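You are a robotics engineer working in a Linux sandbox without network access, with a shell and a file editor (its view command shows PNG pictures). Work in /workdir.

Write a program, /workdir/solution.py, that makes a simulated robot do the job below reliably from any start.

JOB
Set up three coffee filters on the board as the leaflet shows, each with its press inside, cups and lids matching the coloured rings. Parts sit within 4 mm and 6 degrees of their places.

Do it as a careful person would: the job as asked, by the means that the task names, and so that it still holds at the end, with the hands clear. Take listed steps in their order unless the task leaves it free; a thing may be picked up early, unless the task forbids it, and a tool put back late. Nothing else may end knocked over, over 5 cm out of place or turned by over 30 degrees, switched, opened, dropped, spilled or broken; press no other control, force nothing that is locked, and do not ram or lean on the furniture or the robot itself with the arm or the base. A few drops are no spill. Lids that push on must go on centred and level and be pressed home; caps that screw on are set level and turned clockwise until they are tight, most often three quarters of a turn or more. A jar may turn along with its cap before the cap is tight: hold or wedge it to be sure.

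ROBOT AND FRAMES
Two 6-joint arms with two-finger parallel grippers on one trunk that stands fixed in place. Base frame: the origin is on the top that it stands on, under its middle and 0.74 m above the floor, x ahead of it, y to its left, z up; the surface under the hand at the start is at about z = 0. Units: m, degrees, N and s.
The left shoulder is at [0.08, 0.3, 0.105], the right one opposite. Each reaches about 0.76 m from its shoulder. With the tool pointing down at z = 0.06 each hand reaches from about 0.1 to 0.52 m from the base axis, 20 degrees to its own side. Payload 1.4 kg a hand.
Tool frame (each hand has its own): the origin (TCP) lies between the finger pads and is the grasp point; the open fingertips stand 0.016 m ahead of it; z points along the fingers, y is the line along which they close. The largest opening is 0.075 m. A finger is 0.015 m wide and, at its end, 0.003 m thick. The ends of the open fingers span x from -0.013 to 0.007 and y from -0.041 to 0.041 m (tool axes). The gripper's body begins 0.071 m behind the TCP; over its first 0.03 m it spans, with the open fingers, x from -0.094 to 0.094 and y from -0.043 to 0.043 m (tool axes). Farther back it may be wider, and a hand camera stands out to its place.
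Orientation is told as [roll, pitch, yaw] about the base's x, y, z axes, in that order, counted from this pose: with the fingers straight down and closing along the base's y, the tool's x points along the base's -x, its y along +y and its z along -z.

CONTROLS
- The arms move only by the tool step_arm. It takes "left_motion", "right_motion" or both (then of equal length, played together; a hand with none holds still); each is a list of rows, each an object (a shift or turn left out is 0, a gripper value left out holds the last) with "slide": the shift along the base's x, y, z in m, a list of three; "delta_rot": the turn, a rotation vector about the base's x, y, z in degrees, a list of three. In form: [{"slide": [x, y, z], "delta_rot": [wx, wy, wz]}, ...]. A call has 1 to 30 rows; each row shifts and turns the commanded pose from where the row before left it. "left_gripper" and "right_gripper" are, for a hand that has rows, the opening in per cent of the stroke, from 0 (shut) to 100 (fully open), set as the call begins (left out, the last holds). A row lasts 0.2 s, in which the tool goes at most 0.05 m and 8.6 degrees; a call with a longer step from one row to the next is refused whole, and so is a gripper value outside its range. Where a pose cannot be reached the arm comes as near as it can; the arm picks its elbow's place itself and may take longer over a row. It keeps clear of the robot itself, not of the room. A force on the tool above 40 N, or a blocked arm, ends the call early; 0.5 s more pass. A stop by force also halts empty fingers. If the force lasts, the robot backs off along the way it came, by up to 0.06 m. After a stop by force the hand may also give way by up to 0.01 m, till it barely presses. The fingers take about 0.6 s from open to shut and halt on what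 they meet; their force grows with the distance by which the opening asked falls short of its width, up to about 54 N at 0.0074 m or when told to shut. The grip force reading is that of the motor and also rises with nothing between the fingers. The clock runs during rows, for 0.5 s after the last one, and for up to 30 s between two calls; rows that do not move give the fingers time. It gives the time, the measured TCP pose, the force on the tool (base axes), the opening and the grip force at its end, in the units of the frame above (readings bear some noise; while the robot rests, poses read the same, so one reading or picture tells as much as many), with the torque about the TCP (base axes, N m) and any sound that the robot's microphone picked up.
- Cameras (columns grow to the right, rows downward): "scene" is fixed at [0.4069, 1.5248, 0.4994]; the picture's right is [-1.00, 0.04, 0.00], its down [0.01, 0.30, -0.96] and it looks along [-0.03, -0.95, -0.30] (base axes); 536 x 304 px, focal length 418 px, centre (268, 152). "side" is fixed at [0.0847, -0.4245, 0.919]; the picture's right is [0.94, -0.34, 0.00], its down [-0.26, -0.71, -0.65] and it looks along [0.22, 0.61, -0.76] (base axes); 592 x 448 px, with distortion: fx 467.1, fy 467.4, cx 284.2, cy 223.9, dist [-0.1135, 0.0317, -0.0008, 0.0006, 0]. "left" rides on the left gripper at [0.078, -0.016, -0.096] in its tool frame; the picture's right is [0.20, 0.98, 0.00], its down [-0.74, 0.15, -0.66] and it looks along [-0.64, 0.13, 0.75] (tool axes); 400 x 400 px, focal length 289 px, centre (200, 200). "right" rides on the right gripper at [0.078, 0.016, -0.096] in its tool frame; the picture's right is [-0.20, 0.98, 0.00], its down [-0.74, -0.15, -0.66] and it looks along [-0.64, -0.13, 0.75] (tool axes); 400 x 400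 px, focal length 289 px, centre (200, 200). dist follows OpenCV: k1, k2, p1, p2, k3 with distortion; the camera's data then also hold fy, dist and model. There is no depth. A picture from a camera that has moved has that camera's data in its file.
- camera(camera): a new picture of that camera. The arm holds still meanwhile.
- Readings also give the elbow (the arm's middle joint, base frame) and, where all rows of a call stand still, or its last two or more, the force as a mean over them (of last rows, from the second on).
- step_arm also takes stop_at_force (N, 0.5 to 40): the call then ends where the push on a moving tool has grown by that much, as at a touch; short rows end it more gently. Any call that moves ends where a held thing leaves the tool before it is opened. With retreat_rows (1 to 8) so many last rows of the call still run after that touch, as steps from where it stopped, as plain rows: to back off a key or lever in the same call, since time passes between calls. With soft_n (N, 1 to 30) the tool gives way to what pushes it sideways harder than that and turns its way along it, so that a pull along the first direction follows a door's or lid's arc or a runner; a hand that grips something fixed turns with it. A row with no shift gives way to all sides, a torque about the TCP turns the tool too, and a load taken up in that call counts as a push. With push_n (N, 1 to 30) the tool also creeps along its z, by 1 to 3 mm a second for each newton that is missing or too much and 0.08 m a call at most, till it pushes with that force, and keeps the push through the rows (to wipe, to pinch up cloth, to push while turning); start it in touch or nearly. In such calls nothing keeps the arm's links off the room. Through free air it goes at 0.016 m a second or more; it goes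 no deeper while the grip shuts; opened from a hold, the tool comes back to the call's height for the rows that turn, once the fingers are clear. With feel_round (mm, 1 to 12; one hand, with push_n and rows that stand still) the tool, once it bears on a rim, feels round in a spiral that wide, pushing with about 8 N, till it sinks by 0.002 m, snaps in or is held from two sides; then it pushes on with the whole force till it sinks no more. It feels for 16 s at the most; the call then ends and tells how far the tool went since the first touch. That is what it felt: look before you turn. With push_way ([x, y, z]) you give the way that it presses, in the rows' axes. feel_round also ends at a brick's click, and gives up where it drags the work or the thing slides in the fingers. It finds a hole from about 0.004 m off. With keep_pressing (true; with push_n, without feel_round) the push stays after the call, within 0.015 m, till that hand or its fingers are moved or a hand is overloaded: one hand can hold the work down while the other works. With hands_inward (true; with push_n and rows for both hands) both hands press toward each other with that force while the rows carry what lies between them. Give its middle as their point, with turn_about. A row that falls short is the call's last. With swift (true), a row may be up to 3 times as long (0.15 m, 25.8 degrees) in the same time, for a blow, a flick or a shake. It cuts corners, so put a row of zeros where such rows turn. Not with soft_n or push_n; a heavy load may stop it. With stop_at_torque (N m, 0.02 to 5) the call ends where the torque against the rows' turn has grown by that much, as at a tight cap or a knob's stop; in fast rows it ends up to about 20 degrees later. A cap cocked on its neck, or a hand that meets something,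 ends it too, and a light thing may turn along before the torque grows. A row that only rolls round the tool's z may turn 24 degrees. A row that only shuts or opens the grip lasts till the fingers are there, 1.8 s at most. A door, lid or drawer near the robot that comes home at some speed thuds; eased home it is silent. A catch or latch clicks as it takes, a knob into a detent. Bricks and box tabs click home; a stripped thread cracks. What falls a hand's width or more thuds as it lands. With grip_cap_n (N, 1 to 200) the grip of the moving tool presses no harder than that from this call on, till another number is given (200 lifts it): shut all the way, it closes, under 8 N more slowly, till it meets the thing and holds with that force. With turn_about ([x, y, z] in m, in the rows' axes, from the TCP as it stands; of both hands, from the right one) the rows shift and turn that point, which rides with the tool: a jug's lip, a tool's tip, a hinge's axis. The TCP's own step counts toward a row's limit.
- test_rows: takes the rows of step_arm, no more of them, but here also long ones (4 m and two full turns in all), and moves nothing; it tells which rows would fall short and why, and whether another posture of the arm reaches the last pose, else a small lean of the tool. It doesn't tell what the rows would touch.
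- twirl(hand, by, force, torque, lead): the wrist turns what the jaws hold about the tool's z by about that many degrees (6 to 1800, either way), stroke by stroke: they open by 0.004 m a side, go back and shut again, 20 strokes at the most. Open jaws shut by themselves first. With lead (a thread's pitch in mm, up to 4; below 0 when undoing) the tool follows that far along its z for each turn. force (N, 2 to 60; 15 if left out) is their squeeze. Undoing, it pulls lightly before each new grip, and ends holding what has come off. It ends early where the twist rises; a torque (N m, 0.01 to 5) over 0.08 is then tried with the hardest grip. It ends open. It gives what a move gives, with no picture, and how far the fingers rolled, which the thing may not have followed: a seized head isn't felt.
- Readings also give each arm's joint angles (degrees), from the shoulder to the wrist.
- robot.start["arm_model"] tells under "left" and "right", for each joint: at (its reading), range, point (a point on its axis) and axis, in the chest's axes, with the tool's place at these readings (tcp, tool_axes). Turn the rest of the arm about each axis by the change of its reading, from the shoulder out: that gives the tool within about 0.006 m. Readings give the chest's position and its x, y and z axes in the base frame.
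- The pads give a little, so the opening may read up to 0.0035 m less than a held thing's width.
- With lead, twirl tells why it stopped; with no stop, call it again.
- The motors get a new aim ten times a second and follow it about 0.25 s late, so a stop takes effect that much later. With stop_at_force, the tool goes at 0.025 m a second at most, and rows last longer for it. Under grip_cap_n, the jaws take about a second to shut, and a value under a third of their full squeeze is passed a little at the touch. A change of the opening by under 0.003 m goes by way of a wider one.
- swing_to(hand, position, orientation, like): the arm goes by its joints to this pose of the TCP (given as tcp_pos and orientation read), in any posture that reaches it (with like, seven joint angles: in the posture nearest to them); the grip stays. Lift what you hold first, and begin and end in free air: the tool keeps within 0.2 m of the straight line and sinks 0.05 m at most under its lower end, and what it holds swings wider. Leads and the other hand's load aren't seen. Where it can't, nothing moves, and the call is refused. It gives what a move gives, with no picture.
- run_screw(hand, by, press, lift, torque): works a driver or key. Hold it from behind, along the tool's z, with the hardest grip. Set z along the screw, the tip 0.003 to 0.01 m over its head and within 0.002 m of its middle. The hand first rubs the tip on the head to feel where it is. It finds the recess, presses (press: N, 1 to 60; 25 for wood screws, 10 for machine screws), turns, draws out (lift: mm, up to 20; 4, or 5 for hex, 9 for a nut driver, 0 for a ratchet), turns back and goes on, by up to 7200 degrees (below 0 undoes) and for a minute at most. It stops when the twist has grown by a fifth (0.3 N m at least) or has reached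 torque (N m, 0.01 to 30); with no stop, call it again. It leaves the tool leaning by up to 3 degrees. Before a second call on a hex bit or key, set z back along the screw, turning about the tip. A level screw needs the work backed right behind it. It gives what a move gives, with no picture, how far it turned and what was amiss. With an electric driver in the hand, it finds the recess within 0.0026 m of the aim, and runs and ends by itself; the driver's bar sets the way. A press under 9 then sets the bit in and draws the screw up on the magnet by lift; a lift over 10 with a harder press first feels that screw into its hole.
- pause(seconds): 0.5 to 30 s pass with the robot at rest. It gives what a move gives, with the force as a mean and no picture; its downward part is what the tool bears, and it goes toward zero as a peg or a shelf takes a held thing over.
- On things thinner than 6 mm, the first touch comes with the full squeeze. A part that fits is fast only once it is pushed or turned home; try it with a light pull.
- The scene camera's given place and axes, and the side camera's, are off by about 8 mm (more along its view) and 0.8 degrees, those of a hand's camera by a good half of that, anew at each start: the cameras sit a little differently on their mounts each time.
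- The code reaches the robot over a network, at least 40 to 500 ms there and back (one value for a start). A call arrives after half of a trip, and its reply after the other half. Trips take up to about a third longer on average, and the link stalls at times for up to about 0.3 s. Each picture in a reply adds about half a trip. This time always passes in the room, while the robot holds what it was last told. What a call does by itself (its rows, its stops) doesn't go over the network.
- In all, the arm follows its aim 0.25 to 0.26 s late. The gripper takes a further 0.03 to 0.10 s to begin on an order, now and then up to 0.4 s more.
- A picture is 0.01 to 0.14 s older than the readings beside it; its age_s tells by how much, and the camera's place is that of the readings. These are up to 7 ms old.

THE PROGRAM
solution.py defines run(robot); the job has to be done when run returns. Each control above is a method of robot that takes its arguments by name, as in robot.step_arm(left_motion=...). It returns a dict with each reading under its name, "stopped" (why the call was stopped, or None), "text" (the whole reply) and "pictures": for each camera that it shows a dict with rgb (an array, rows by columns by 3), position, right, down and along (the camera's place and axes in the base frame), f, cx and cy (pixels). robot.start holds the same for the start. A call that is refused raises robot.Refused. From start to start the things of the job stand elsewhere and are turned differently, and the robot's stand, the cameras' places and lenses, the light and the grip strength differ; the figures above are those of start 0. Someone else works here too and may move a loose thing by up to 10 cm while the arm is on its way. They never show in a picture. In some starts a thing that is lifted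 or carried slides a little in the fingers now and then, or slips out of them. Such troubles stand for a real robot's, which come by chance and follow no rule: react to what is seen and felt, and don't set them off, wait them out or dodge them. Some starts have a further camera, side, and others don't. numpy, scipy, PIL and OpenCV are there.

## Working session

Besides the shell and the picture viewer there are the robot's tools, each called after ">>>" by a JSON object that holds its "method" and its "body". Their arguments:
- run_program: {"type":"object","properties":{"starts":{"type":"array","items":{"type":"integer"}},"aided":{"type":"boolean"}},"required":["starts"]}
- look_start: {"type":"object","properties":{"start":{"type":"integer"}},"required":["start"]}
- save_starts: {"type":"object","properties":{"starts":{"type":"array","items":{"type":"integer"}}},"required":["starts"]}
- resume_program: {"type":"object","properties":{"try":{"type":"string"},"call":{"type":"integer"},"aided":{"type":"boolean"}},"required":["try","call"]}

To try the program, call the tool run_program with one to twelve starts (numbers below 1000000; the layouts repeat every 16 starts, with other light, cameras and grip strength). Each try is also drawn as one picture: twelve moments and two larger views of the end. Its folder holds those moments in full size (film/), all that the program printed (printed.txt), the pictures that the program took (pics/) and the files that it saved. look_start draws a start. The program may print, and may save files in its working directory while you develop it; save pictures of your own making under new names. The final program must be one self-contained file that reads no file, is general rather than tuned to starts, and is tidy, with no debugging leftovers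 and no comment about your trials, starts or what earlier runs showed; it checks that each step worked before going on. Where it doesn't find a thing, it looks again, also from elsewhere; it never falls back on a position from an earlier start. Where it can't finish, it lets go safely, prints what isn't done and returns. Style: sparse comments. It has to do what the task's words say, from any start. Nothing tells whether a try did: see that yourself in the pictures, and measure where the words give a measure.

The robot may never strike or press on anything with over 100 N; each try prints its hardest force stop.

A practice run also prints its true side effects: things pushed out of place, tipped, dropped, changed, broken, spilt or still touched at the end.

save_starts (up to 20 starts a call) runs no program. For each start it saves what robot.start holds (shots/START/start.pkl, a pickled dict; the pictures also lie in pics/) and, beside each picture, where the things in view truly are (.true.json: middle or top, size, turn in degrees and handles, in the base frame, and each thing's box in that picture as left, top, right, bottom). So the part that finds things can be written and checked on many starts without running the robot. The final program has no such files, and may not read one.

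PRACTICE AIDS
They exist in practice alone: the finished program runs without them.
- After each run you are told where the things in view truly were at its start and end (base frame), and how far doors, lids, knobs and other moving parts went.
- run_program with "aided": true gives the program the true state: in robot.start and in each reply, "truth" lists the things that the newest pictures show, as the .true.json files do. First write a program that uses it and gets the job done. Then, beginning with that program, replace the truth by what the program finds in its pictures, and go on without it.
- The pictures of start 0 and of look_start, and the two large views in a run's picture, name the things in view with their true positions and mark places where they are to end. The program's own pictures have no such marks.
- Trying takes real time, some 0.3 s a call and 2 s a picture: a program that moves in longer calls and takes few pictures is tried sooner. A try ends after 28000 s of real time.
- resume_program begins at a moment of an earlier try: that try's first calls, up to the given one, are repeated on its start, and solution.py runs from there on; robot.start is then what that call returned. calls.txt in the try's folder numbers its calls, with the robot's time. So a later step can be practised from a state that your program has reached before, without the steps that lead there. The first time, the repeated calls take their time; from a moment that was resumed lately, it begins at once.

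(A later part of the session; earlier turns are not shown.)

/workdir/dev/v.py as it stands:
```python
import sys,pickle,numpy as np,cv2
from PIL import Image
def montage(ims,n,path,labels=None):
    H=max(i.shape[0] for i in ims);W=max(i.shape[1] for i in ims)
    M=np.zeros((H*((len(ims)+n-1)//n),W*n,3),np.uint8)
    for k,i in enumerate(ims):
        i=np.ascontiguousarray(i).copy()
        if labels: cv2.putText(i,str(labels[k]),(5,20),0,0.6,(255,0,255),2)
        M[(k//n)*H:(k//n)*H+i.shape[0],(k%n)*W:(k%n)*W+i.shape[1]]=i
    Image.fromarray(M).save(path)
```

```bash
cd /workdir; python3 - <<'E'
import sys,json,glob;sys.path.insert(0,'dev')
from v import *
for s in range(16,32):
    d=pickle.load(open(f'shots/{s}/start.pkl','rb'))
    def T(s): return {(t['name'],tuple(t['centre']),tuple(t['size'])) for f in glob.glob(f'shots/{s}/pics/*.true.json') for t in json.load(open(f))['things']}
    print(s,list(d['pictures']),d['pictures']['left']['rgb'].shape,d['pictures']['left']['f'],d['pictures']['left'].get('dist'),d['left_tcp_pos'],len(T(s)^T(s-16)))
ims=[];lab=[]
for s in (8,11):
    L=pickle.load(open(f'runs/005_start{s}/log.pkl','rb'))
    P=[(i,list(r['pictures'].values())[0]['rgb']) for i,(n,k,r) in enumerate(L) if n=='camera']
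    ims+=[cv2.resize(p[1],(320,320),interpolation=cv2.INTER_AREA) for p in P];lab+=[p[0] for p in P]
montage(ims,5,'view/a.png',lab)
E
```

```text
16 ['scene', 'right', 'left', 'side'] (400, 400, 3) 289.3 None [0.3961, 0.2959, 0.1146] 0
17 ['scene', 'right', 'left', 'side'] (400, 400, 3) 289.3 None [0.1881, 0.6281, 0.1076] 0
18 ['scene', 'right', 'left', 'side'] (400, 400, 3) 289.3 None [0.3971, 0.2961, 0.1251] 0
19 ['scene', 'right', 'left', 'side'] (400, 400, 3) 289.3 None [0.3961, 0.296, 0.1151] 0
20 ['scene', 'right', 'left', 'side'] (400, 400, 3) 289.3 None [0.3945, 0.2968, 0.1186] 1
21 ['scene', 'right', 'left', 'side'] (400, 400, 3) 289.3 None [0.3845, 0.2217, 0.1417] 0
22 ['scene', 'right', 'left', 'side'] (400, 400, 3) 289.3 None [0.3934, 0.2962, 0.1161] 0
23 ['scene', 'right', 'left', 'side'] (400, 400, 3) 289.3 None [0.1887, 0.6277, 0.1131] 0
24 ['scene', 'right', 'left', 'side'] (400, 400, 3) 289.3 None [0.3957, 0.2955, 0.1151] 0
25 ['scene', 'right', 'left', 'side'] (400, 400, 3) 289.3 None [0.2988, 0.2431, 0.1234] 0
26 ['scene', 'right', 'left', 'side'] (400, 400, 3) 289.3 None [0.304, 0.2965, 0.1392] 0
27 ['scene', 'right', 'left', 'side'] (400, 400, 3) 289.3 None [0.3965, 0.2963, 0.1184] 0
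28 ['scene', 'right', 'left', 'side'] (400, 400, 3) 289.3 None [0.3972, 0.2965, 0.1154] 0
29 ['scene', 'right', 'left', 'side'] (400, 400, 3) 289.3 None [0.3983, 0.2959, 0.1207] 0
30 ['scene', 'right', 'left', 'side'] (400, 400, 3) 289.3 None [0.3965, 0.2958, 0.1292] 0
31 ['scene', 'right', 'left', 'side'] (400, 400, 3) 289.3 None [0.397, 0.2959, 0.1271] 0
```

View /workdir/view/a.png

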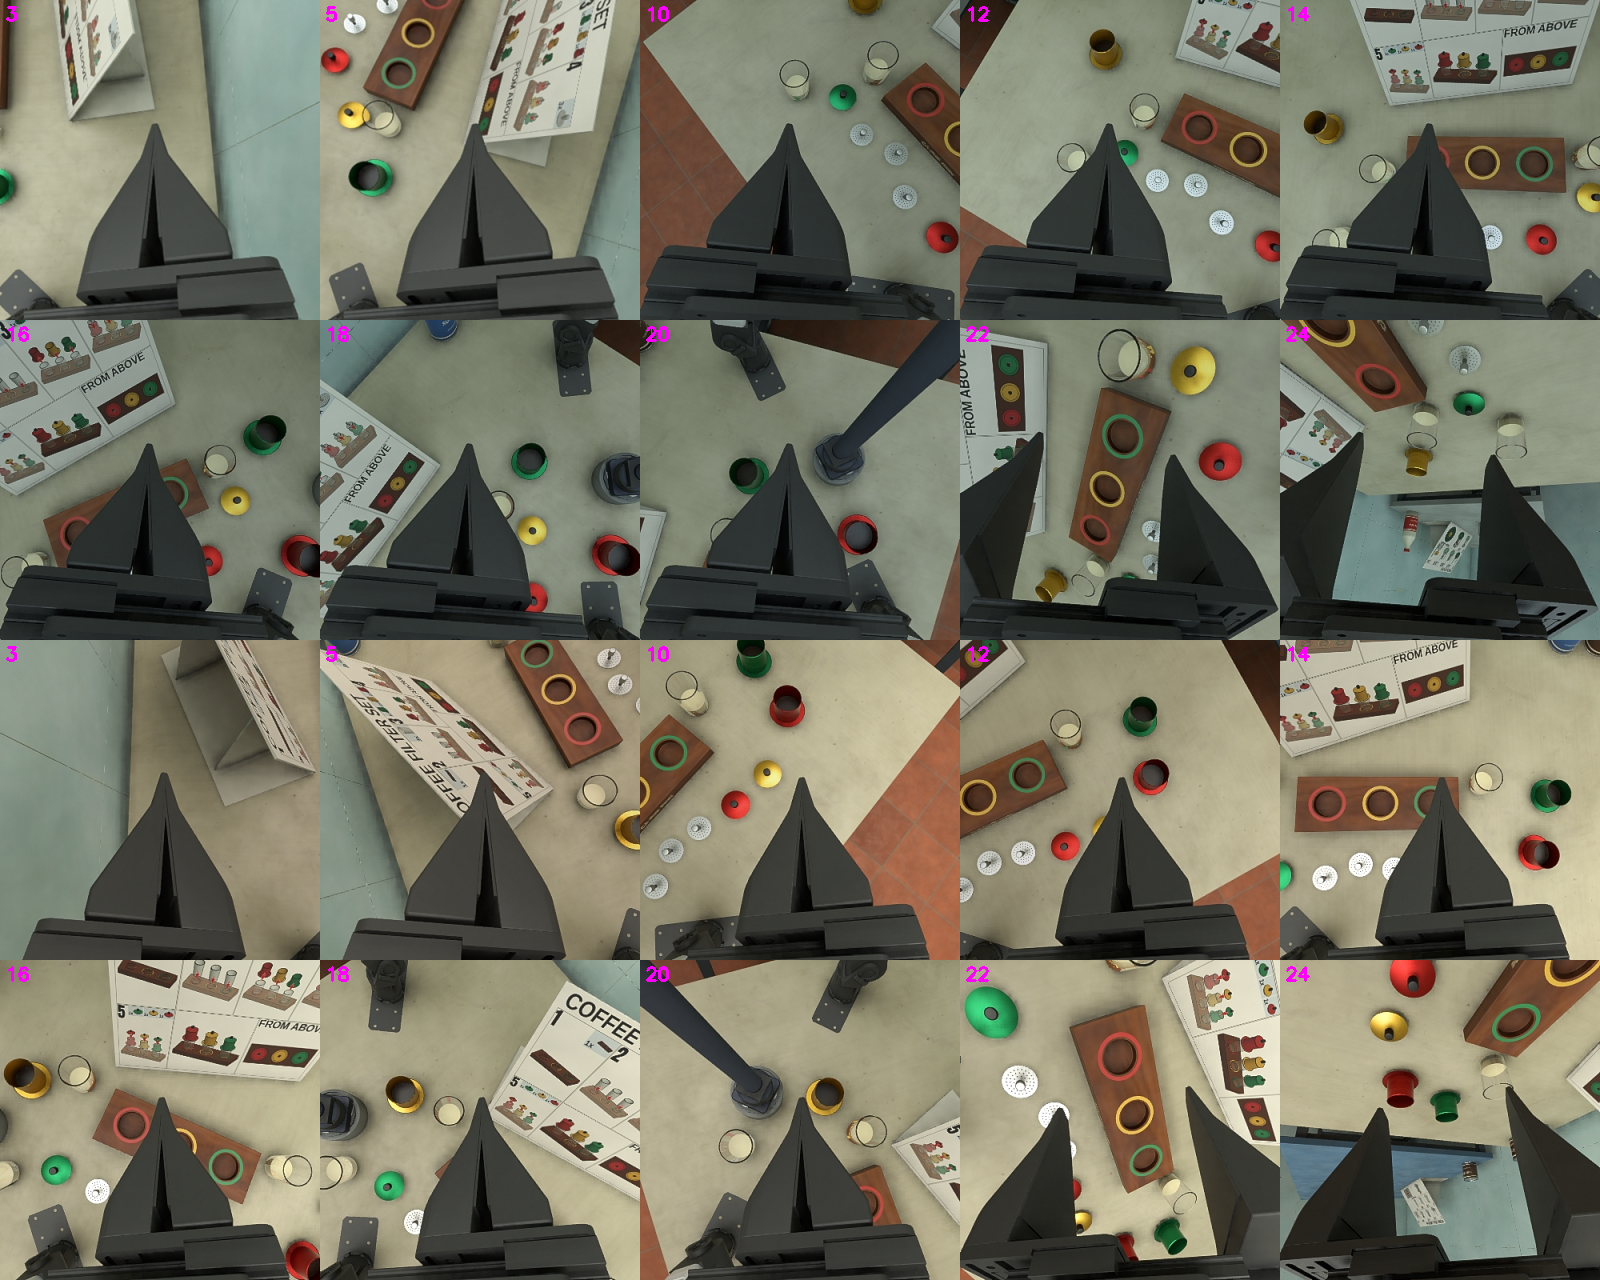

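```bash
cd /workdir; mkdir -p src; cat > src/a_geom.py <<'E'
"""Sets up three coffee filters: glasses into the board, then cups, presses and lids.

The hand camera is the measuring tool. Outlines of the round parts are fitted in each
picture, and all fits together give the parts' places and the arm's own errors.
"""
import cv2
import numpy as np
from scipy.linalg import block_diag, cho_factor, cho_solve
from scipy.optimize import linear_sum_assignment
from scipy.spatial import ConvexHull
from scipy.spatial.transform import Rotation

MM = 1e-3
DEG = np.pi / 180
EX, EY, UP = np.eye(3)
TOOL_DOWN = np.diag([-1.0, 1.0, -1.0])
JOINTS = [0, 1, 3, 4, 5, 6]
STROKE = 0.075


def norm(v):
    return np.linalg.norm(v, axis=-1)


def unit(v):
    return v / (norm(v)[..., None] + 1e-12)


def dot(a, b):
    return (a * b).sum(-1)


def skew(v):
    return np.cross(np.eye(3), np.asarray(v)[..., None, :])


def rot(v):
    v = np.asarray(v, float)
    angle, K = norm(v)[..., None, None], skew(unit(v))
    return np.eye(3) + np.sin(angle) * K + (1 - np.cos(angle)) * K @ K


def rotvec(R):
    return Rotation.from_matrix(R).as_rotvec()


def apply(R, v):
    return (R @ np.asarray(v)[..., None])[..., 0]


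def wrap(a):
    return (a + np.pi) % (2 * np.pi) - np.pi


def lean(axis):
    return np.arccos(np.clip(axis[2], -1, 1))


def swing(a, b):
    """The shortest turn that takes direction a to direction b."""
    n = np.cross(a, b)
    return rot(unit(n) * np.arctan2(norm(n), a @ b))


def tool_axes(yaw, tilt):
    """Jaws closing level, fingers leaning by tilt toward the heading yaw."""
    yaw, tilt = np.broadcast_arrays(yaw, tilt)
    return rot(yaw[..., None] * UP) @ rot(-tilt[..., None] * EY) @ TOOL_DOWN


def read_pose(reply, hand):
    turn = Rotation.from_euler('xyz', reply[hand + '_orientation'], degrees=True)
    return np.array(reply[hand + '_tcp_pos']), turn.as_matrix() @ TOOL_DOWN


class Chain:
    """Kinematics of one arm, in batches, referred to the posture SQUARE."""
    SQUARE = np.array([0, 0, 90, 90, 90, 0]) * DEG

    def __init__(self, start, hand):
        model, chest = start['arm_model'][hand], np.array(start['chest position'])
        self.limits = np.array(model['range'])[JOINTS] * DEG
        self.at = np.array(model['at'])[JOINTS] * DEG
        self.points = np.array(model['point'])[JOINTS] + chest
        self.axes = unit(np.array(model['axis'])[JOINTS])
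        self.tcp, self.R = np.array(model['tcp']) + chest, np.array(model['tool_axes']).T
        self.tcp, _, self.points, axes = self.forward(self.SQUARE)
        self.at, self.axes, self.R = self.SQUARE, axes.round(), TOOL_DOWN
        self.foot = self.points[0] * [1, 1, 0]
        self.points[:, 1] = self.foot[1]
        self.wrist = np.r_[self.points[5, :2], self.points[4, 2]]

    def forward(self, q):
        """Tool place and axes, and each joint's point and axis."""
        q = np.asarray(q)
        R, t = np.broadcast_to(np.eye(3), q.shape[:-1] + (3, 3)), np.zeros(q.shape[:-1] + (3,))
        points, axes = [], []
        for i, (point, axis) in enumerate(zip(self.points, self.axes)):
            points.append(R @ point + t)
            axes.append(R @ axis)
            R = R @ rot((q[..., i, None] - self.at[i]) * axis)
            t = points[-1] - R @ point
        return R @ self.tcp + t, R @ self.R, np.stack(points, -2), np.stack(axes, -2)

    def inverse(self, p, R):
        """Joint angles, and how far they stay from their limits (below 0: out of reach)."""
        D = R @ self.R.T
        w = p + D @ (self.wrist - self.tcp) - self.foot
        heading = np.arctan2(w[..., 1], w[..., 0])
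        M = rot(-heading[..., None] * UP) @ D
        pitch = np.arctan2(M[..., 0, 2], M[..., 2, 2])
        side = np.arcsin(np.clip(-M[..., 1, 2], -1, 1))
        roll = np.arctan2(M[..., 1, 0], M[..., 1, 1])

        def plane(v):
            return v[..., 2] + 1j * v[..., 0]

        shoulder, elbow, knuckle = self.points[1:4]
        upper, fore = plane(elbow - shoulder), plane(knuckle - elbow)
        goal = (w[..., 2] + 1j * norm(w[..., :2]) - plane(shoulder - self.foot)
                + plane(knuckle - self.wrist) * np.exp(1j * pitch))
        cos = (abs(goal) ** 2 - abs(upper) ** 2 - abs(fore) ** 2) / (2 * abs(upper * fore))
        bend = np.arccos(np.clip(cos, -1, 1))
        d3 = bend - np.angle(fore / upper)
        d2 = np.angle(goal / (upper + fore * np.exp(1j * d3)))
        q = self.at + np.stack([heading * self.axes[0, 2], d2, d3, pitch - d2 - d3,
                                side * self.axes[4, 0], roll * self.axes[5, 2]], -1)
        room = np.minimum(q - self.limits[:, 0], self.limits[:, 1] - q).min(-1)
        return q, np.minimum(room, bend - 12 * DEG)

E
cat > dev/t6.py <<'E'
import pickle,glob
exec(open('src/a_geom.py').read())
np.set_printoptions(precision=2,suppress=True,linewidth=200)
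for f in sorted(glob.glob('runs/00[45]*/log.pkl')):
    L=pickle.load(open(f,'rb'));st=L[0][2]
    for h in('left','right'):
        k=Chain(st,h);p,R=read_pose(st,h);q0=k.inverse(p,R)[0];lag=[[[],[]] for _ in range(6)];E=[];B=[];last=st
        for n,a,r in L[1:]:
            if n=='camera' and h in r['pictures']:
                pr,Rr=read_pose(last,h);B.append((Rr,r['pictures'][h]['position']-pr))
            if n=='step_arm': last=r
            if n!='step_arm' or h+'_motion' not in a: continue
            if 'out of reach' in r['text']: break
            Q=[k.inverse(p,R)[0]]
            for row in a[h+'_motion']:
                p=p+row['slide'];R=rot(np.radians(row.get('delta_rot',[0,0,0])))@R;Q.append(k.inverse(p,R)[0])
            qr=k.inverse(*read_pose(r,h))[0];E.append(np.degrees(qr)-np.array(r[h+'_joint angles'])[JOINTS]);d=Q[-1]-Q[0]
            for j in range(6):
                if abs(d[j])>3*DEG: lag[j][int(d[j]>0)].append((Q[-1][j]-qr[j])/DEG)
        if len(E)<6: continue
        A=np.vstack([np.c_[Rr,np.eye(3)] for Rr,_ in B]);b=np.concatenate([x for _,x in B]);x=np.linalg.lstsq(A,b,rcond=None)[0]
        print(f,h,'ik-read',np.mean(E,0),np.std(E,0),'cam',x*1000,(A@x-b).std()*1000)
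        print('  ',' | '.join('%.2f(%.2f) %.2f(%.2f)'%(np.mean(l[0] or [0]),np.std(l[0] or [0]),np.mean(l[1] or [0]),np.std(l[1] or [0])) for l in lag))
print(k.tcp,k.points*1000,k.axes)
E
python3 dev/t6.py
```

```text
runs/004_start0/log.pkl left ik-read [-0.   -0.01  0.02 -0.02  0.02  0.02] [0.06 0.06 0.09 0.07 0.03 0.07] cam [ 78.21 -16.22 -96.53  -0.62   0.97   0.66] 0.251630466576828
   -0.36(0.12) 0.14(0.15) | -0.38(0.23) 0.33(0.33) | -0.43(0.45) 0.39(0.40) | -0.55(0.18) 0.12(0.28) | -0.38(0.09) 0.29(0.15) | -0.49(0.27) 0.25(0.08)
runs/005_start1/log.pkl left ik-read [ 0.02  0.   -0.05  0.05  0.03  0.01] [0.07 0.04 0.07 0.05 0.06 0.07] cam [ 78.22 -16.11 -96.38  -0.13   0.92   0.67] 0.2625207601226499
   -0.25(0.08) 0.15(0.15) | -0.14(0.19) 0.41(0.18) | -0.48(0.38) 0.24(0.50) | 0.00(0.00) -0.17(0.00) | -0.32(0.00) 0.16(0.05) | -0.32(0.08) 0.46(0.00)
runs/005_start11/log.pkl right ik-read [ 0.02  0.05 -0.1   0.02  0.01  0.03] [0.05 0.06 0.05 0.06 0.06 0.06] cam [ 78.13  16.21 -96.38   0.21   0.49   0.05] 0.15103109124870606
   -0.40(0.27) 0.09(0.38) | -0.03(0.17) 0.42(0.04) | -0.68(0.11) -0.25(0.45) | 0.00(0.00) 0.41(0.00) | -0.40(0.00) 0.12(0.18) | -0.70(0.28) 0.19(0.00)
runs/005_start5/log.pkl right ik-read [-0.02  0.05 -0.11  0.07  0.   -0.02] [0.04 0.06 0.09 0.07 0.03 0.08] cam [ 78.3   16.24 -96.5    0.17   0.83  -0.1 ] 0.12441494094054552
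   -0.37(0.21) 0.12(0.30) | -0.26(0.28) 0.34(0.18) | -0.35(0.25) 0.14(0.31) | 0.00(0.00) 0.35(0.00) | -0.69(0.00) 0.09(0.12) | -0.21(0.23) 0.19(0.00)
runs/005_start8/log.pkl left ik-read [-0.03  0.06 -0.07  0.05 -0.01 -0.03] [0.06 0.07 0.09 0.08 0.04 0.09] cam [ 78.   -16.11 -95.82  -1.31  -0.03   0.95] 0.2427255699575064
   -0.42(0.04) 0.37(0.20) | -0.27(0.24) 0.36(0.17) | -0.60(0.13) 0.39(0.24) | 0.00(0.00) 0.69(0.00) | -0.60(0.00) 0.10(0.06) | -0.47(0.14) 0.07(0.00)
[ 0.28 -0.3   0.19] [[  59.9  -300.1    64.1 ]
 [  79.9  -300.1   105.  ]
 [  79.89 -300.1   369.09]
 [ 324.89 -300.1   429.06]
 [ 364.32 -300.1   355.1 ]
 [ 324.86 -300.1   319.71]] [[ 0.  0.  1.]
 [ 0.  1.  0.]
 [ 0.  1.  0.]
 [ 0.  1.  0.]
 [-1.  0. -0.]
 [ 0.  0. -1.]]
```

```bash
cd /workdir; ls; ls src dev runs; cat src/a_geom.py; cat dev/base.py; cat dev/v.py
```

```text
dev
mont.py
pics
runs
shots
solution.py
src
start0
view
dev:
base.py
e1.py
e2.py
e3.py
fit0.py
p4.pkl
p4b.pkl
t1.py
t2.py
t3.py
t4.py
t5.py
t6.py
v.py

runs:
002_start5
003_start0
004_start0
005_start1
005_start11
005_start5
005_start8

src:
a_geom.py
"""Sets up three coffee filters: glasses into the board, then cups, presses and lids.

The hand camera is the measuring tool. Outlines of the round parts are fitted in each
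picture, and all fits together give the parts' places and the arm's own errors.
"""
import cv2
import numpy as np
from scipy.linalg import block_diag, cho_factor, cho_solve
from scipy.optimize import linear_sum_assignment
from scipy.spatial import ConvexHull
from scipy.spatial.transform import Rotation

MM = 1e-3
DEG = np.pi / 180
EX, EY, UP = np.eye(3)
TOOL_DOWN = np.diag([-1.0, 1.0, -1.0])
JOINTS = [0, 1, 3, 4, 5, 6]
STROKE = 0.075


def norm(v):
    return np.linalg.norm(v, axis=-1)


def unit(v):
    return v / (norm(v)[..., None] + 1e-12)


def dot(a, b):
    return (a * b).sum(-1)


def skew(v):
    return np.cross(np.eye(3), np.asarray(v)[..., None, :])


def rot(v):
    v = np.asarray(v, float)
    angle, K = norm(v)[..., None, None], skew(unit(v))
    return np.eye(3) + np.sin(angle) * K + (1 - np.cos(angle)) * K @ K


def rotvec(R):
    return Rotation.from_matrix(R).as_rotvec()


def apply(R, v):
    return (R @ np.asarray(v)[..., None])[..., 0]


def wrap(a):
    return (a + np.pi) % (2 * np.pi) - np.pi


def lean(axis):
    return np.arccos(np.clip(axis[2], -1, 1))


def swing(a, b):
    """The shortest turn that takes direction a to direction b."""
    n = np.cross(a, b)
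    return rot(unit(n) * np.arctan2(norm(n), a @ b))


def tool_axes(yaw, tilt):
    """Jaws closing level, fingers leaning by tilt toward the heading yaw."""
    yaw, tilt = np.broadcast_arrays(yaw, tilt)
    return rot(yaw[..., None] * UP) @ rot(-tilt[..., None] * EY) @ TOOL_DOWN


def read_pose(reply, hand):
    turn = Rotation.from_euler('xyz', reply[hand + '_orientation'], degrees=True)
    return np.array(reply[hand + '_tcp_pos']), turn.as_matrix() @ TOOL_DOWN


class Chain:
    """Kinematics of one arm, in batches, referred to the posture SQUARE."""
    SQUARE = np.array([0, 0, 90, 90, 90, 0]) * DEG

    def __init__(self, start, hand):
        model, chest = start['arm_model'][hand], np.array(start['chest position'])
        self.limits = np.array(model['range'])[JOINTS] * DEG
        self.at = np.array(model['at'])[JOINTS] * DEG
        self.points = np.array(model['point'])[JOINTS] + chest
        self.axes = unit(np.array(model['axis'])[JOINTS])
        self.tcp, self.R = np.array(model['tcp']) + chest, np.array(model['tool_axes']).T
        self.tcp, _, self.points, axes = self.forward(self.SQUARE)
        self.at, self.axes, self.R = self.SQUARE, axes.round(), TOOL_DOWN
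        self.foot = self.points[0] * [1, 1, 0]
        self.points[:, 1] = self.foot[1]
        self.wrist = np.r_[self.points[5, :2], self.points[4, 2]]

    def forward(self, q):
        """Tool place and axes, and each joint's point and axis."""
        q = np.asarray(q)
        R, t = np.broadcast_to(np.eye(3), q.shape[:-1] + (3, 3)), np.zeros(q.shape[:-1] + (3,))
        points, axes = [], []
        for i, (point, axis) in enumerate(zip(self.points, self.axes)):
            points.append(R @ point + t)
            axes.append(R @ axis)
            R = R @ rot((q[..., i, None] - self.at[i]) * axis)
            t = points[-1] - R @ point
        return R @ self.tcp + t, R @ self.R, np.stack(points, -2), np.stack(axes, -2)

    def inverse(self, p, R):
        """Joint angles, and how far they stay from their limits (below 0: out of reach)."""
        D = R @ self.R.T
        w = p + D @ (self.wrist - self.tcp) - self.foot
        heading = np.arctan2(w[..., 1], w[..., 0])
        M = rot(-heading[..., None] * UP) @ D
        pitch = np.arctan2(M[..., 0, 2], M[..., 2, 2])
        side = np.arcsin(np.clip(-M[..., 1, 2], -1, 1))
        roll = np.arctan2(M[..., 1, 0], M[..., 1, 1])

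        def plane(v):
            return v[..., 2] + 1j * v[..., 0]

        shoulder, elbow, knuckle = self.points[1:4]
        upper, fore = plane(elbow - shoulder), plane(knuckle - elbow)
        goal = (w[..., 2] + 1j * norm(w[..., :2]) - plane(shoulder - self.foot)
                + plane(knuckle - self.wrist) * np.exp(1j * pitch))
        cos = (abs(goal) ** 2 - abs(upper) ** 2 - abs(fore) ** 2) / (2 * abs(upper * fore))
        bend = np.arccos(np.clip(cos, -1, 1))
        d3 = bend - np.angle(fore / upper)
        d2 = np.angle(goal / (upper + fore * np.exp(1j * d3)))
        q = self.at + np.stack([heading * self.axes[0, 2], d2, d3, pitch - d2 - d3,
                                side * self.axes[4, 0], roll * self.axes[5, 2]], -1)
        room = np.minimum(q - self.limits[:, 0], self.limits[:, 1] - q).min(-1)
        return q, np.minimum(room, bend - 12 * DEG)

import numpy as np, pickle, time
from scipy.spatial.transform import Rotation as Rot
R0=np.diag([-1.,1,-1])
def rv(v): return Rot.from_rotvec(v).as_matrix()
def logr(R): return Rot.from_matrix(R).as_rotvec()
def toolR(yaw,tilt): return Rot.from_euler('xyz',[0,-tilt,yaw],degrees=True).as_matrix()@R0
def readpose(r,h): return np.array(r[h+'_tcp_pos']),Rot.from_euler('xyz',r[h+'_orientation'],degrees=True).as_matrix()@R0
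J=[0,1,3,4,5,6]
class Kin:
    def __init__(s,start,h):
        m=start['arm_model'][h];c=np.array(start['chest position'])
        s.at=np.radians(m['at'])[J];s.rng=np.radians(m['range'])[J]
        s.pt=np.array(m['point'])[J]+c;s.ax=np.array(m['axis'])[J];s.ax/=np.linalg.norm(s.ax,axis=1)[:,None]
        s.tcp=np.array(m['tcp'])+c;s.R=Rot.from_matrix(np.array(m['tool_axes']).T).as_matrix()
    def fk(s,q):
        R=np.eye(3);t=np.zeros(3);P=[];A=[]
        for i in range(6):
            P.append(R@s.pt[i]+t);A.append(R@s.ax[i])
            Q=rv(s.ax[i]*(q[i]-s.at[i]));t=t+R@(s.pt[i]-Q@s.pt[i]);R=R@Q
        return R@s.tcp+t,R@s.R,np.array(P),np.array(A)
    def ik(s,p,R,q):
        q=np.array(q,float)
        for it in range(100):
            pp,RR,P,A=s.fk(q);e=np.r_[p-pp,0.2*logr(R@RR.T)]
            if np.linalg.norm(e)<1e-5:break
            Jc=np.vstack([np.cross(A,pp-P).T,0.2*A.T])
            d=Jc.T@np.linalg.solve(Jc@Jc.T+1e-5*np.eye(6),e);d*=min(1,0.3/np.abs(d).max())
            q=np.clip(q+d,s.rng[:,0],s.rng[:,1])
        return q,np.linalg.norm(e)
class Log:
    def __init__(s,robot): s.r=robot;s.L=[('start',{},robot.start)];s.start=robot.start;s.Refused=robot.Refused;s.last=robot.start
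    def __getattr__(s,n):
        def f(**k):
            r=getattr(s.r,n)(**k);s.L.append((n,k,r))
            if 'left_tcp_pos' in r: s.last=r
            return r
        return f
    def save(s): pickle.dump(s.L,open('log.pkl','wb'))
class Arm:
    def __init__(s,rb,h):
        s.rb=rb;s.h=h;s.k=Kin(rb.start,h);s.p,s.R=readpose(rb.last,h)
    def q(s): return np.radians(s.rb.last[s.h+'_joint angles'])[J]
    def rows(s,poses,grip=None,still=0,**k):
        rows=[]
        for p,R in poses:
            rows.append(dict(slide=[float(x) for x in p-s.p],delta_rot=[float(x) for x in np.degrees(logr(R@s.R.T))]));s.p,s.R=p,R
        rows+=[dict(slide=[0,0,0])]*still
        for i in range(0,len(rows),30):
            a={s.h+'_motion':rows[i:i+30]}
            if grip is not None:a[s.h+'_gripper']=grip
            r=s.rb.step_arm(**a,**k)
        return r
    def line(s,p,R=None,v=0.025,w=5,**k):
        R=s.R if R is None else R;p=np.array(p,float);d=logr(R@s.R.T)
        n=int(max(1,np.ceil(np.linalg.norm(p-s.p)/v),np.ceil(np.degrees(np.linalg.norm(d))/w)))
        return s.rows([(s.p+(p-s.p)*(i/n),rv(d*i/n)@s.R) for i in range(1,n+1)],**k)
    def joints(s,q,**k):
        q0,_=s.k.ik(s.p,s.R,s.q());n=int(np.ceil(np.degrees(np.abs(q-q0).sum())/1))+1
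        out=[];lp,lR=s.p,s.R
        for i in range(1,n+1):
            p,R,_,_=s.k.fk(q0+(q-q0)*i/n)
            if i==n or np.linalg.norm(p-lp)>0.028 or np.linalg.norm(logr(R@lR.T))>np.radians(6): out.append((p,R));lp,lR=p,R
        return s.rows(out,**k)
    def err(s):
        p,R=readpose(s.rb.last,s.h);return np.round((p-s.p)*1000,1),np.round(np.degrees(logr(R@s.R.T)),1)
import sys,pickle,numpy as np,cv2
from PIL import Image
def montage(ims,n,path,labels=None):
    H=max(i.shape[0] for i in ims);W=max(i.shape[1] for i in ims)
    M=np.zeros((H*((len(ims)+n-1)//n),W*n,3),np.uint8)
    for k,i in enumerate(ims):
        i=np.ascontiguousarray(i).copy()
        if labels: cv2.putText(i,str(labels[k]),(5,20),0,0.6,(255,0,255),2)
        M[(k//n)*H:(k//n)*H+i.shape[0],(k%n)*W:(k%n)*W+i.shape[1]]=i
    Image.fromarray(M).save(path)
```

```bash
cd /workdir; cat dev/fit0.py; cat dev/e3.py
```

```text
import sys;sys.path.insert(0,'dev')
from v import *
from base import *
from scipy.ndimage import map_coordinates,label,binary_dilation
SH={'glass':dict(c=[[0.0285,0.075],[0.024,0.022]],t=['line','step'],prof=None),
 'cup':dict(c=[[0.039,0.006],[0.028,0.058]],t=['step','step'],prof=([0,0.0049,0.005,0.007,0.0071,0.058],[0.024,0.024,0.038,0.038,0.026,0.0265])),
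 'lid':dict(c=[[0.030,0.005]],t=['step'],prof=([0.005,0.009,0.013,0.0145,0.028],[0.028,0.022,0.012,0.007,0.007])),
 'press':dict(c=[[0.0245,0.002]],t=['step'],prof=([0.003,0.015,0.016,0.028],[0.004,0.004,0.0065,0.0065])),
 'ring':dict(c=[[0.039,0.031],[0.031,0.031]],t=['step','step'],prof=None)}
def things(truth,sp=0.1):
    out=[]
    for t in truth:
        n=t['name'];c=np.array(t['centre']);k=n.split()[-1]
        if k in SH: out.append((k,np.array([c[0],c[1],t['foot_top_z'][0]]),n))
        if k=='board':
            u=np.array([np.cos(np.radians(t['yaw'])),np.sin(np.radians(t['yaw'])),0])
            for i in(-1,0,1): out.append(('ring',np.r_[c[:2],0]+u*sp*i,'ring%d'%i))
    return out
class View:
    def __init__(s,p):
        s.rgb=p['rgb'];s.im=cv2.GaussianBlur(p['rgb'].astype(np.float32),(0,0),0.6)
        s.c0=np.array(p['position']);s.R0=Rot.from_matrix(np.array([p['right'],p['down'],p['along']]).T).as_matrix();s.f=p['f'];s.pp=np.array([p['cx'],p['cy']])-0.5
        s.c,s.R=s.c0.copy(),s.R0.copy()
        g=s.im.max(2);sat=g-s.im.min(2);d=(g<105)&(sat<22)
        d=cv2.morphologyEx(d.astype(np.uint8),cv2.MORPH_OPEN,np.ones((3,3)));l,n=label(d);m=np.isin(l,[x for x in np.unique(l[-1]) if x])
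        s.mask=binary_dilation(m,iterations=4)
    def proj(s,X):
        Y=(X-s.c)@s.R;return Y[...,:2]/np.maximum(Y[...,2:],1e-3)*s.f+s.pp,Y
    def samp(s,uv): return cv2.remap(s.im,uv[...,0].astype(np.float32),uv[...,1].astype(np.float32),cv2.INTER_CUBIC,borderMode=cv2.BORDER_REPLICATE)
def visible(v,X,T):
    ok=np.ones(len(X),bool);d=v.c-X;d/=np.linalg.norm(d,axis=1)[:,None]
    P=X[:,None]+d[:,None]*np.arange(0.002,0.16,0.002)[None,:,None]
    for k,p,_ in T:
        pr=SH[k]['prof']
        if pr is None: continue
        Q=P-p;ok&=~(np.hypot(Q[...,0],Q[...,1])<np.interp(Q[...,2],*pr,left=0,right=0)).any(1)
    return ok
def samples(v,T,n=48):
    a=np.arange(n)*2*np.pi/n;U=np.c_[np.cos(a),np.sin(a),0*a];out=[]
    for j,(k,p,_) in enumerate(T):
        if np.linalg.norm(p-v.c)>0.65: continue
        for i,(r,z) in enumerate(SH[k]['c']):
            X=p+U*r+[0,0,z];uv,Y=v.proj(X);t=v.proj(X+1e-4*np.cross([0,0,1],U))[0]-uv;t/=np.linalg.norm(t,axis=1)[:,None]+1e-12
            ok=(Y[:,2]>0.03)&(uv>3).all(1)&(uv<396).all(1)
            ii=np.clip(uv.round().astype(int),0,399);ok&=~v.mask[ii[:,1],ii[:,0]]
            if ok.any(): ok[ok]=visible(v,X[ok],T)
            if ok.any(): out.append(dict(j=j,k=k,i=i,X=X[ok],U=U[ok],uv=uv[ok],n=np.c_[t[ok,1],-t[ok,0]],Y=Y[ok],t=SH[k]['t'][i]))
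    return out
def measure(v,s,w):
    o=np.arange(-w-2,w+2.01,0.5);I=v.samp(s['uv'][:,None]+s['n'][:,None]*o[None,:,None])
    if s['t']=='step': g=np.linalg.norm(I[:,2:]-I[:,:-2],axis=2)[:,3:-3]
    else: m=I.mean(2);g=np.maximum(0,np.minimum(m[:,8:],m[:,:-8])-m[:,4:-4])
    o=o[4:-4];sc=g*np.exp(-0.5*(o/w)**2);pk=(g[:,1:-1]>=g[:,2:])&(g[:,1:-1]>g[:,:-2]);b=np.argmax(sc[:,1:-1]*pk,1)+1;r=np.arange(len(g))
    a0,a1,a2=g[r,b-1],g[r,b],g[r,b+1];d=o[b]+0.25*(a0-a2)/np.minimum(a0-2*a1+a2,-1e-6)
    return d,np.clip((a1-4)/12,0,1)*pk[r,b-1]
def jac(v,s):
    Y=s['Y'];n=s['n'];G=np.c_[n,-(n*Y[:,:2]).sum(1)/Y[:,2]]*(v.f/Y[:,2:]);Gw=G@v.R.T
    return Gw,np.c_[-Gw,np.cross(Gw,s['X']-v.c)]
def coarse(v,T):
    S=samples(v,T);
    if not S: return
    gx=cv2.Sobel(v.im,-1,1,0)/8;gy=cv2.Sobel(v.im,-1,0,1)/8;gx[v.mask]=0;gy[v.mask]=0
    xx,xy,yy=[cv2.GaussianBlur(a.sum(2),(0,0),1.5) for a in(gx*gx,gx*gy,gy*gy)];tr=xx+yy+30
    A,B=(xx-yy)/tr,2*xy/tr
    X=np.vstack([s['X'] for s in S]);N=np.vstack([s['n'] for s in S]);c2=N[:,0]**2-N[:,1]**2;s2=2*N[:,0]*N[:,1];best=(-1,)
    sh=np.stack(np.meshgrid(np.arange(-30,31,2),np.arange(-30,31,2)),-1).reshape(-1,2);R=v.R;c=v.c
    for roll in(-6,-4,-2,0,2,4,6):
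      for dz in(-0.012,-0.006,0,0.006,0.012):
        v.R=R@rv([0,0,np.radians(roll)]);v.c=c+R[:,2]*dz;uv=np.clip((v.proj(X)[0][None]+sh[:,None]).round().astype(int),0,399)
        sc=(A[uv[...,1],uv[...,0]]*c2+B[uv[...,1],uv[...,0]]*s2).mean(1);i=sc.argmax()
        if sc[i]>best[0]: best=(sc[i],v.R@rv([sh[i,1]/v.f*0.9,-sh[i,0]/v.f*0.9,0]),v.c)
    v.R,v.c=best[1:];return best[0]
def refine(v,T,ws=(6,6,4,4,3,2,2,2)):
    for w in ws:
        S=samples(v,T)
        if not S: return 0,0
        M=[measure(v,s,w) for s in S];d=np.concatenate([m[0] for m in M]);wt=np.concatenate([m[1] for m in M]);Jm=np.vstack([jac(v,s)[1] for s in S])
        P=np.diag([1/0.01**2]*3+[1/0.06**2]*3);e0=np.r_[v.c-v.c0,logr(v.R@v.R0.T)];x=np.zeros(6)
        for it in range(5):
            r=d-Jm@x;W=wt/(1+(r/(0.25*w))**2);H=Jm.T@(W[:,None]*Jm)+P;x=np.linalg.solve(H,Jm.T@(W*d)-P@e0)
        v.c=v.c+x[:3];v.R=rv(x[3:])@v.R
    v.H=H
    return len(d),np.mean((np.abs(r)<0.7)&(wt>0))
def draw(v,T,f=1):
    im=cv2.resize(v.rgb,None,fx=f,fy=f,interpolation=cv2.INTER_CUBIC)
    for s in samples(v,T):
        for u in s['uv']: cv2.circle(im,tuple(((u+0.5)*f-0.5).round().astype(int).tolist()),0 if f==1 else 1,(0,0,255),-1)
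    return im
def bundle(V,Ts,free,w=2):
    idx={k:i for i,k in enumerate(free)};n=len(free);H=np.eye(n)*1/0.01**2;b=np.zeros(n)
    for v,T in zip(V,Ts):
        rows=[];ds=[];ws=[]
        for s in samples(v,T):
            d,wt=measure(v,s,w);Gw,Jc=jac(v,s);A=np.zeros((len(d),n))
            for key,col in(((s['k'],s['i'],0),(Gw*s['U']).sum(1)),((s['k'],s['i'],1),Gw[:,2]),((id(T),s['j'],0),Gw[:,0]),((id(T),s['j'],1),Gw[:,1])):
                if key in idx: A[:,idx[key]]=col
            rows.append(np.c_[Jc,A]);ds.append(d);ws.append(wt/(1+(d/0.6)**2))
        if not rows: continue
        A=np.vstack(rows);d=np.concatenate(ds);W=np.concatenate(ws);HH=A.T@(W[:,None]*A);bb=A.T@(W*d);HH[:6,:6]+=np.diag([1/0.01**2]*3+[1/0.06**2]*3)
        K=np.linalg.solve(HH[:6,:6],HH[:6,6:]);H+=HH[6:,6:]-HH[6:,:6]@K;b+=bb[6:]-K.T@bb[:6]
    return H,b,idx
if __name__=='__main__':
    L=pickle.load(open('runs/004_start0/log.pkl','rb'));T=things(L[0][2]['truth'],0.105);V=[]
    for i,(n,k,r) in enumerate(L):
        if n=='camera' and 'left' in r['pictures'] and i<78:
            v=View(r['pictures']['left']);v.i=i;v.rd=L[i-1][2];sc=coarse(v,T);print(i,round(sc,2),refine(v,T),((v.c-v.c0)*1000).round(1),np.degrees(logr(v.R@v.R0.T)).round(1));V.append(v)
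    montage([draw(v,T) for v in V[::2][:16]],4,'view/a.png',[v.i for v in V[::2]])
    pickle.dump([(v.i,v.c,v.R) for v in V],open('dev/p4.pkl','wb'))
def run(robot):
    rb=Log(robot);T=robot.start['truth']
    gold=[t for t in T if t['name']=='filter press'];h='left' if gold[0]['centre'][1]>0 else 'right';o='right' if h=='left' else 'left'
    a=Arm(rb,h);b=Arm(rb,o)
    def chk():
        ex=[l for l in rb.last['text'].split('\n') if 'reach' in l or 'stop' in l]
        if ex: print(len(rb.L),ex)
    def up(arm):
        q=arm.q();arm.joints(np.r_[q[0],np.radians([-5,85,84,90]),q[5]]);chk()
    up(b);b.joints(np.radians([-20,-5,68,84,50,114]),grip=0);chk();rb.camera(camera=o)
    b.joints(np.radians([5,-5,68,84,50,114]));chk();rb.camera(camera=o)
    b.joints(np.radians([-20,-20,95,84,90,0]),grip=100);chk()
    up(a)
    print(rb.test_rows(**{h+'_motion':[dict(slide=[0,0,-0.02])]}))
    for q,g in (([-70,-15,80,84,50,114],0),([-45,5,60,84,50,114],0),([-20,-5,68,84,50,114],0),([5,-15,80,84,50,114],0),([30,-5,68,84,50,114],0),([52,-25,90,84,50,114],0),([20,-25,100,84,70,70],100),([-10,-20,90,84,90,0],100)):
        a.joints(np.radians(q),grip=g);chk();rb.camera(camera=h)
    rb.save()
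```

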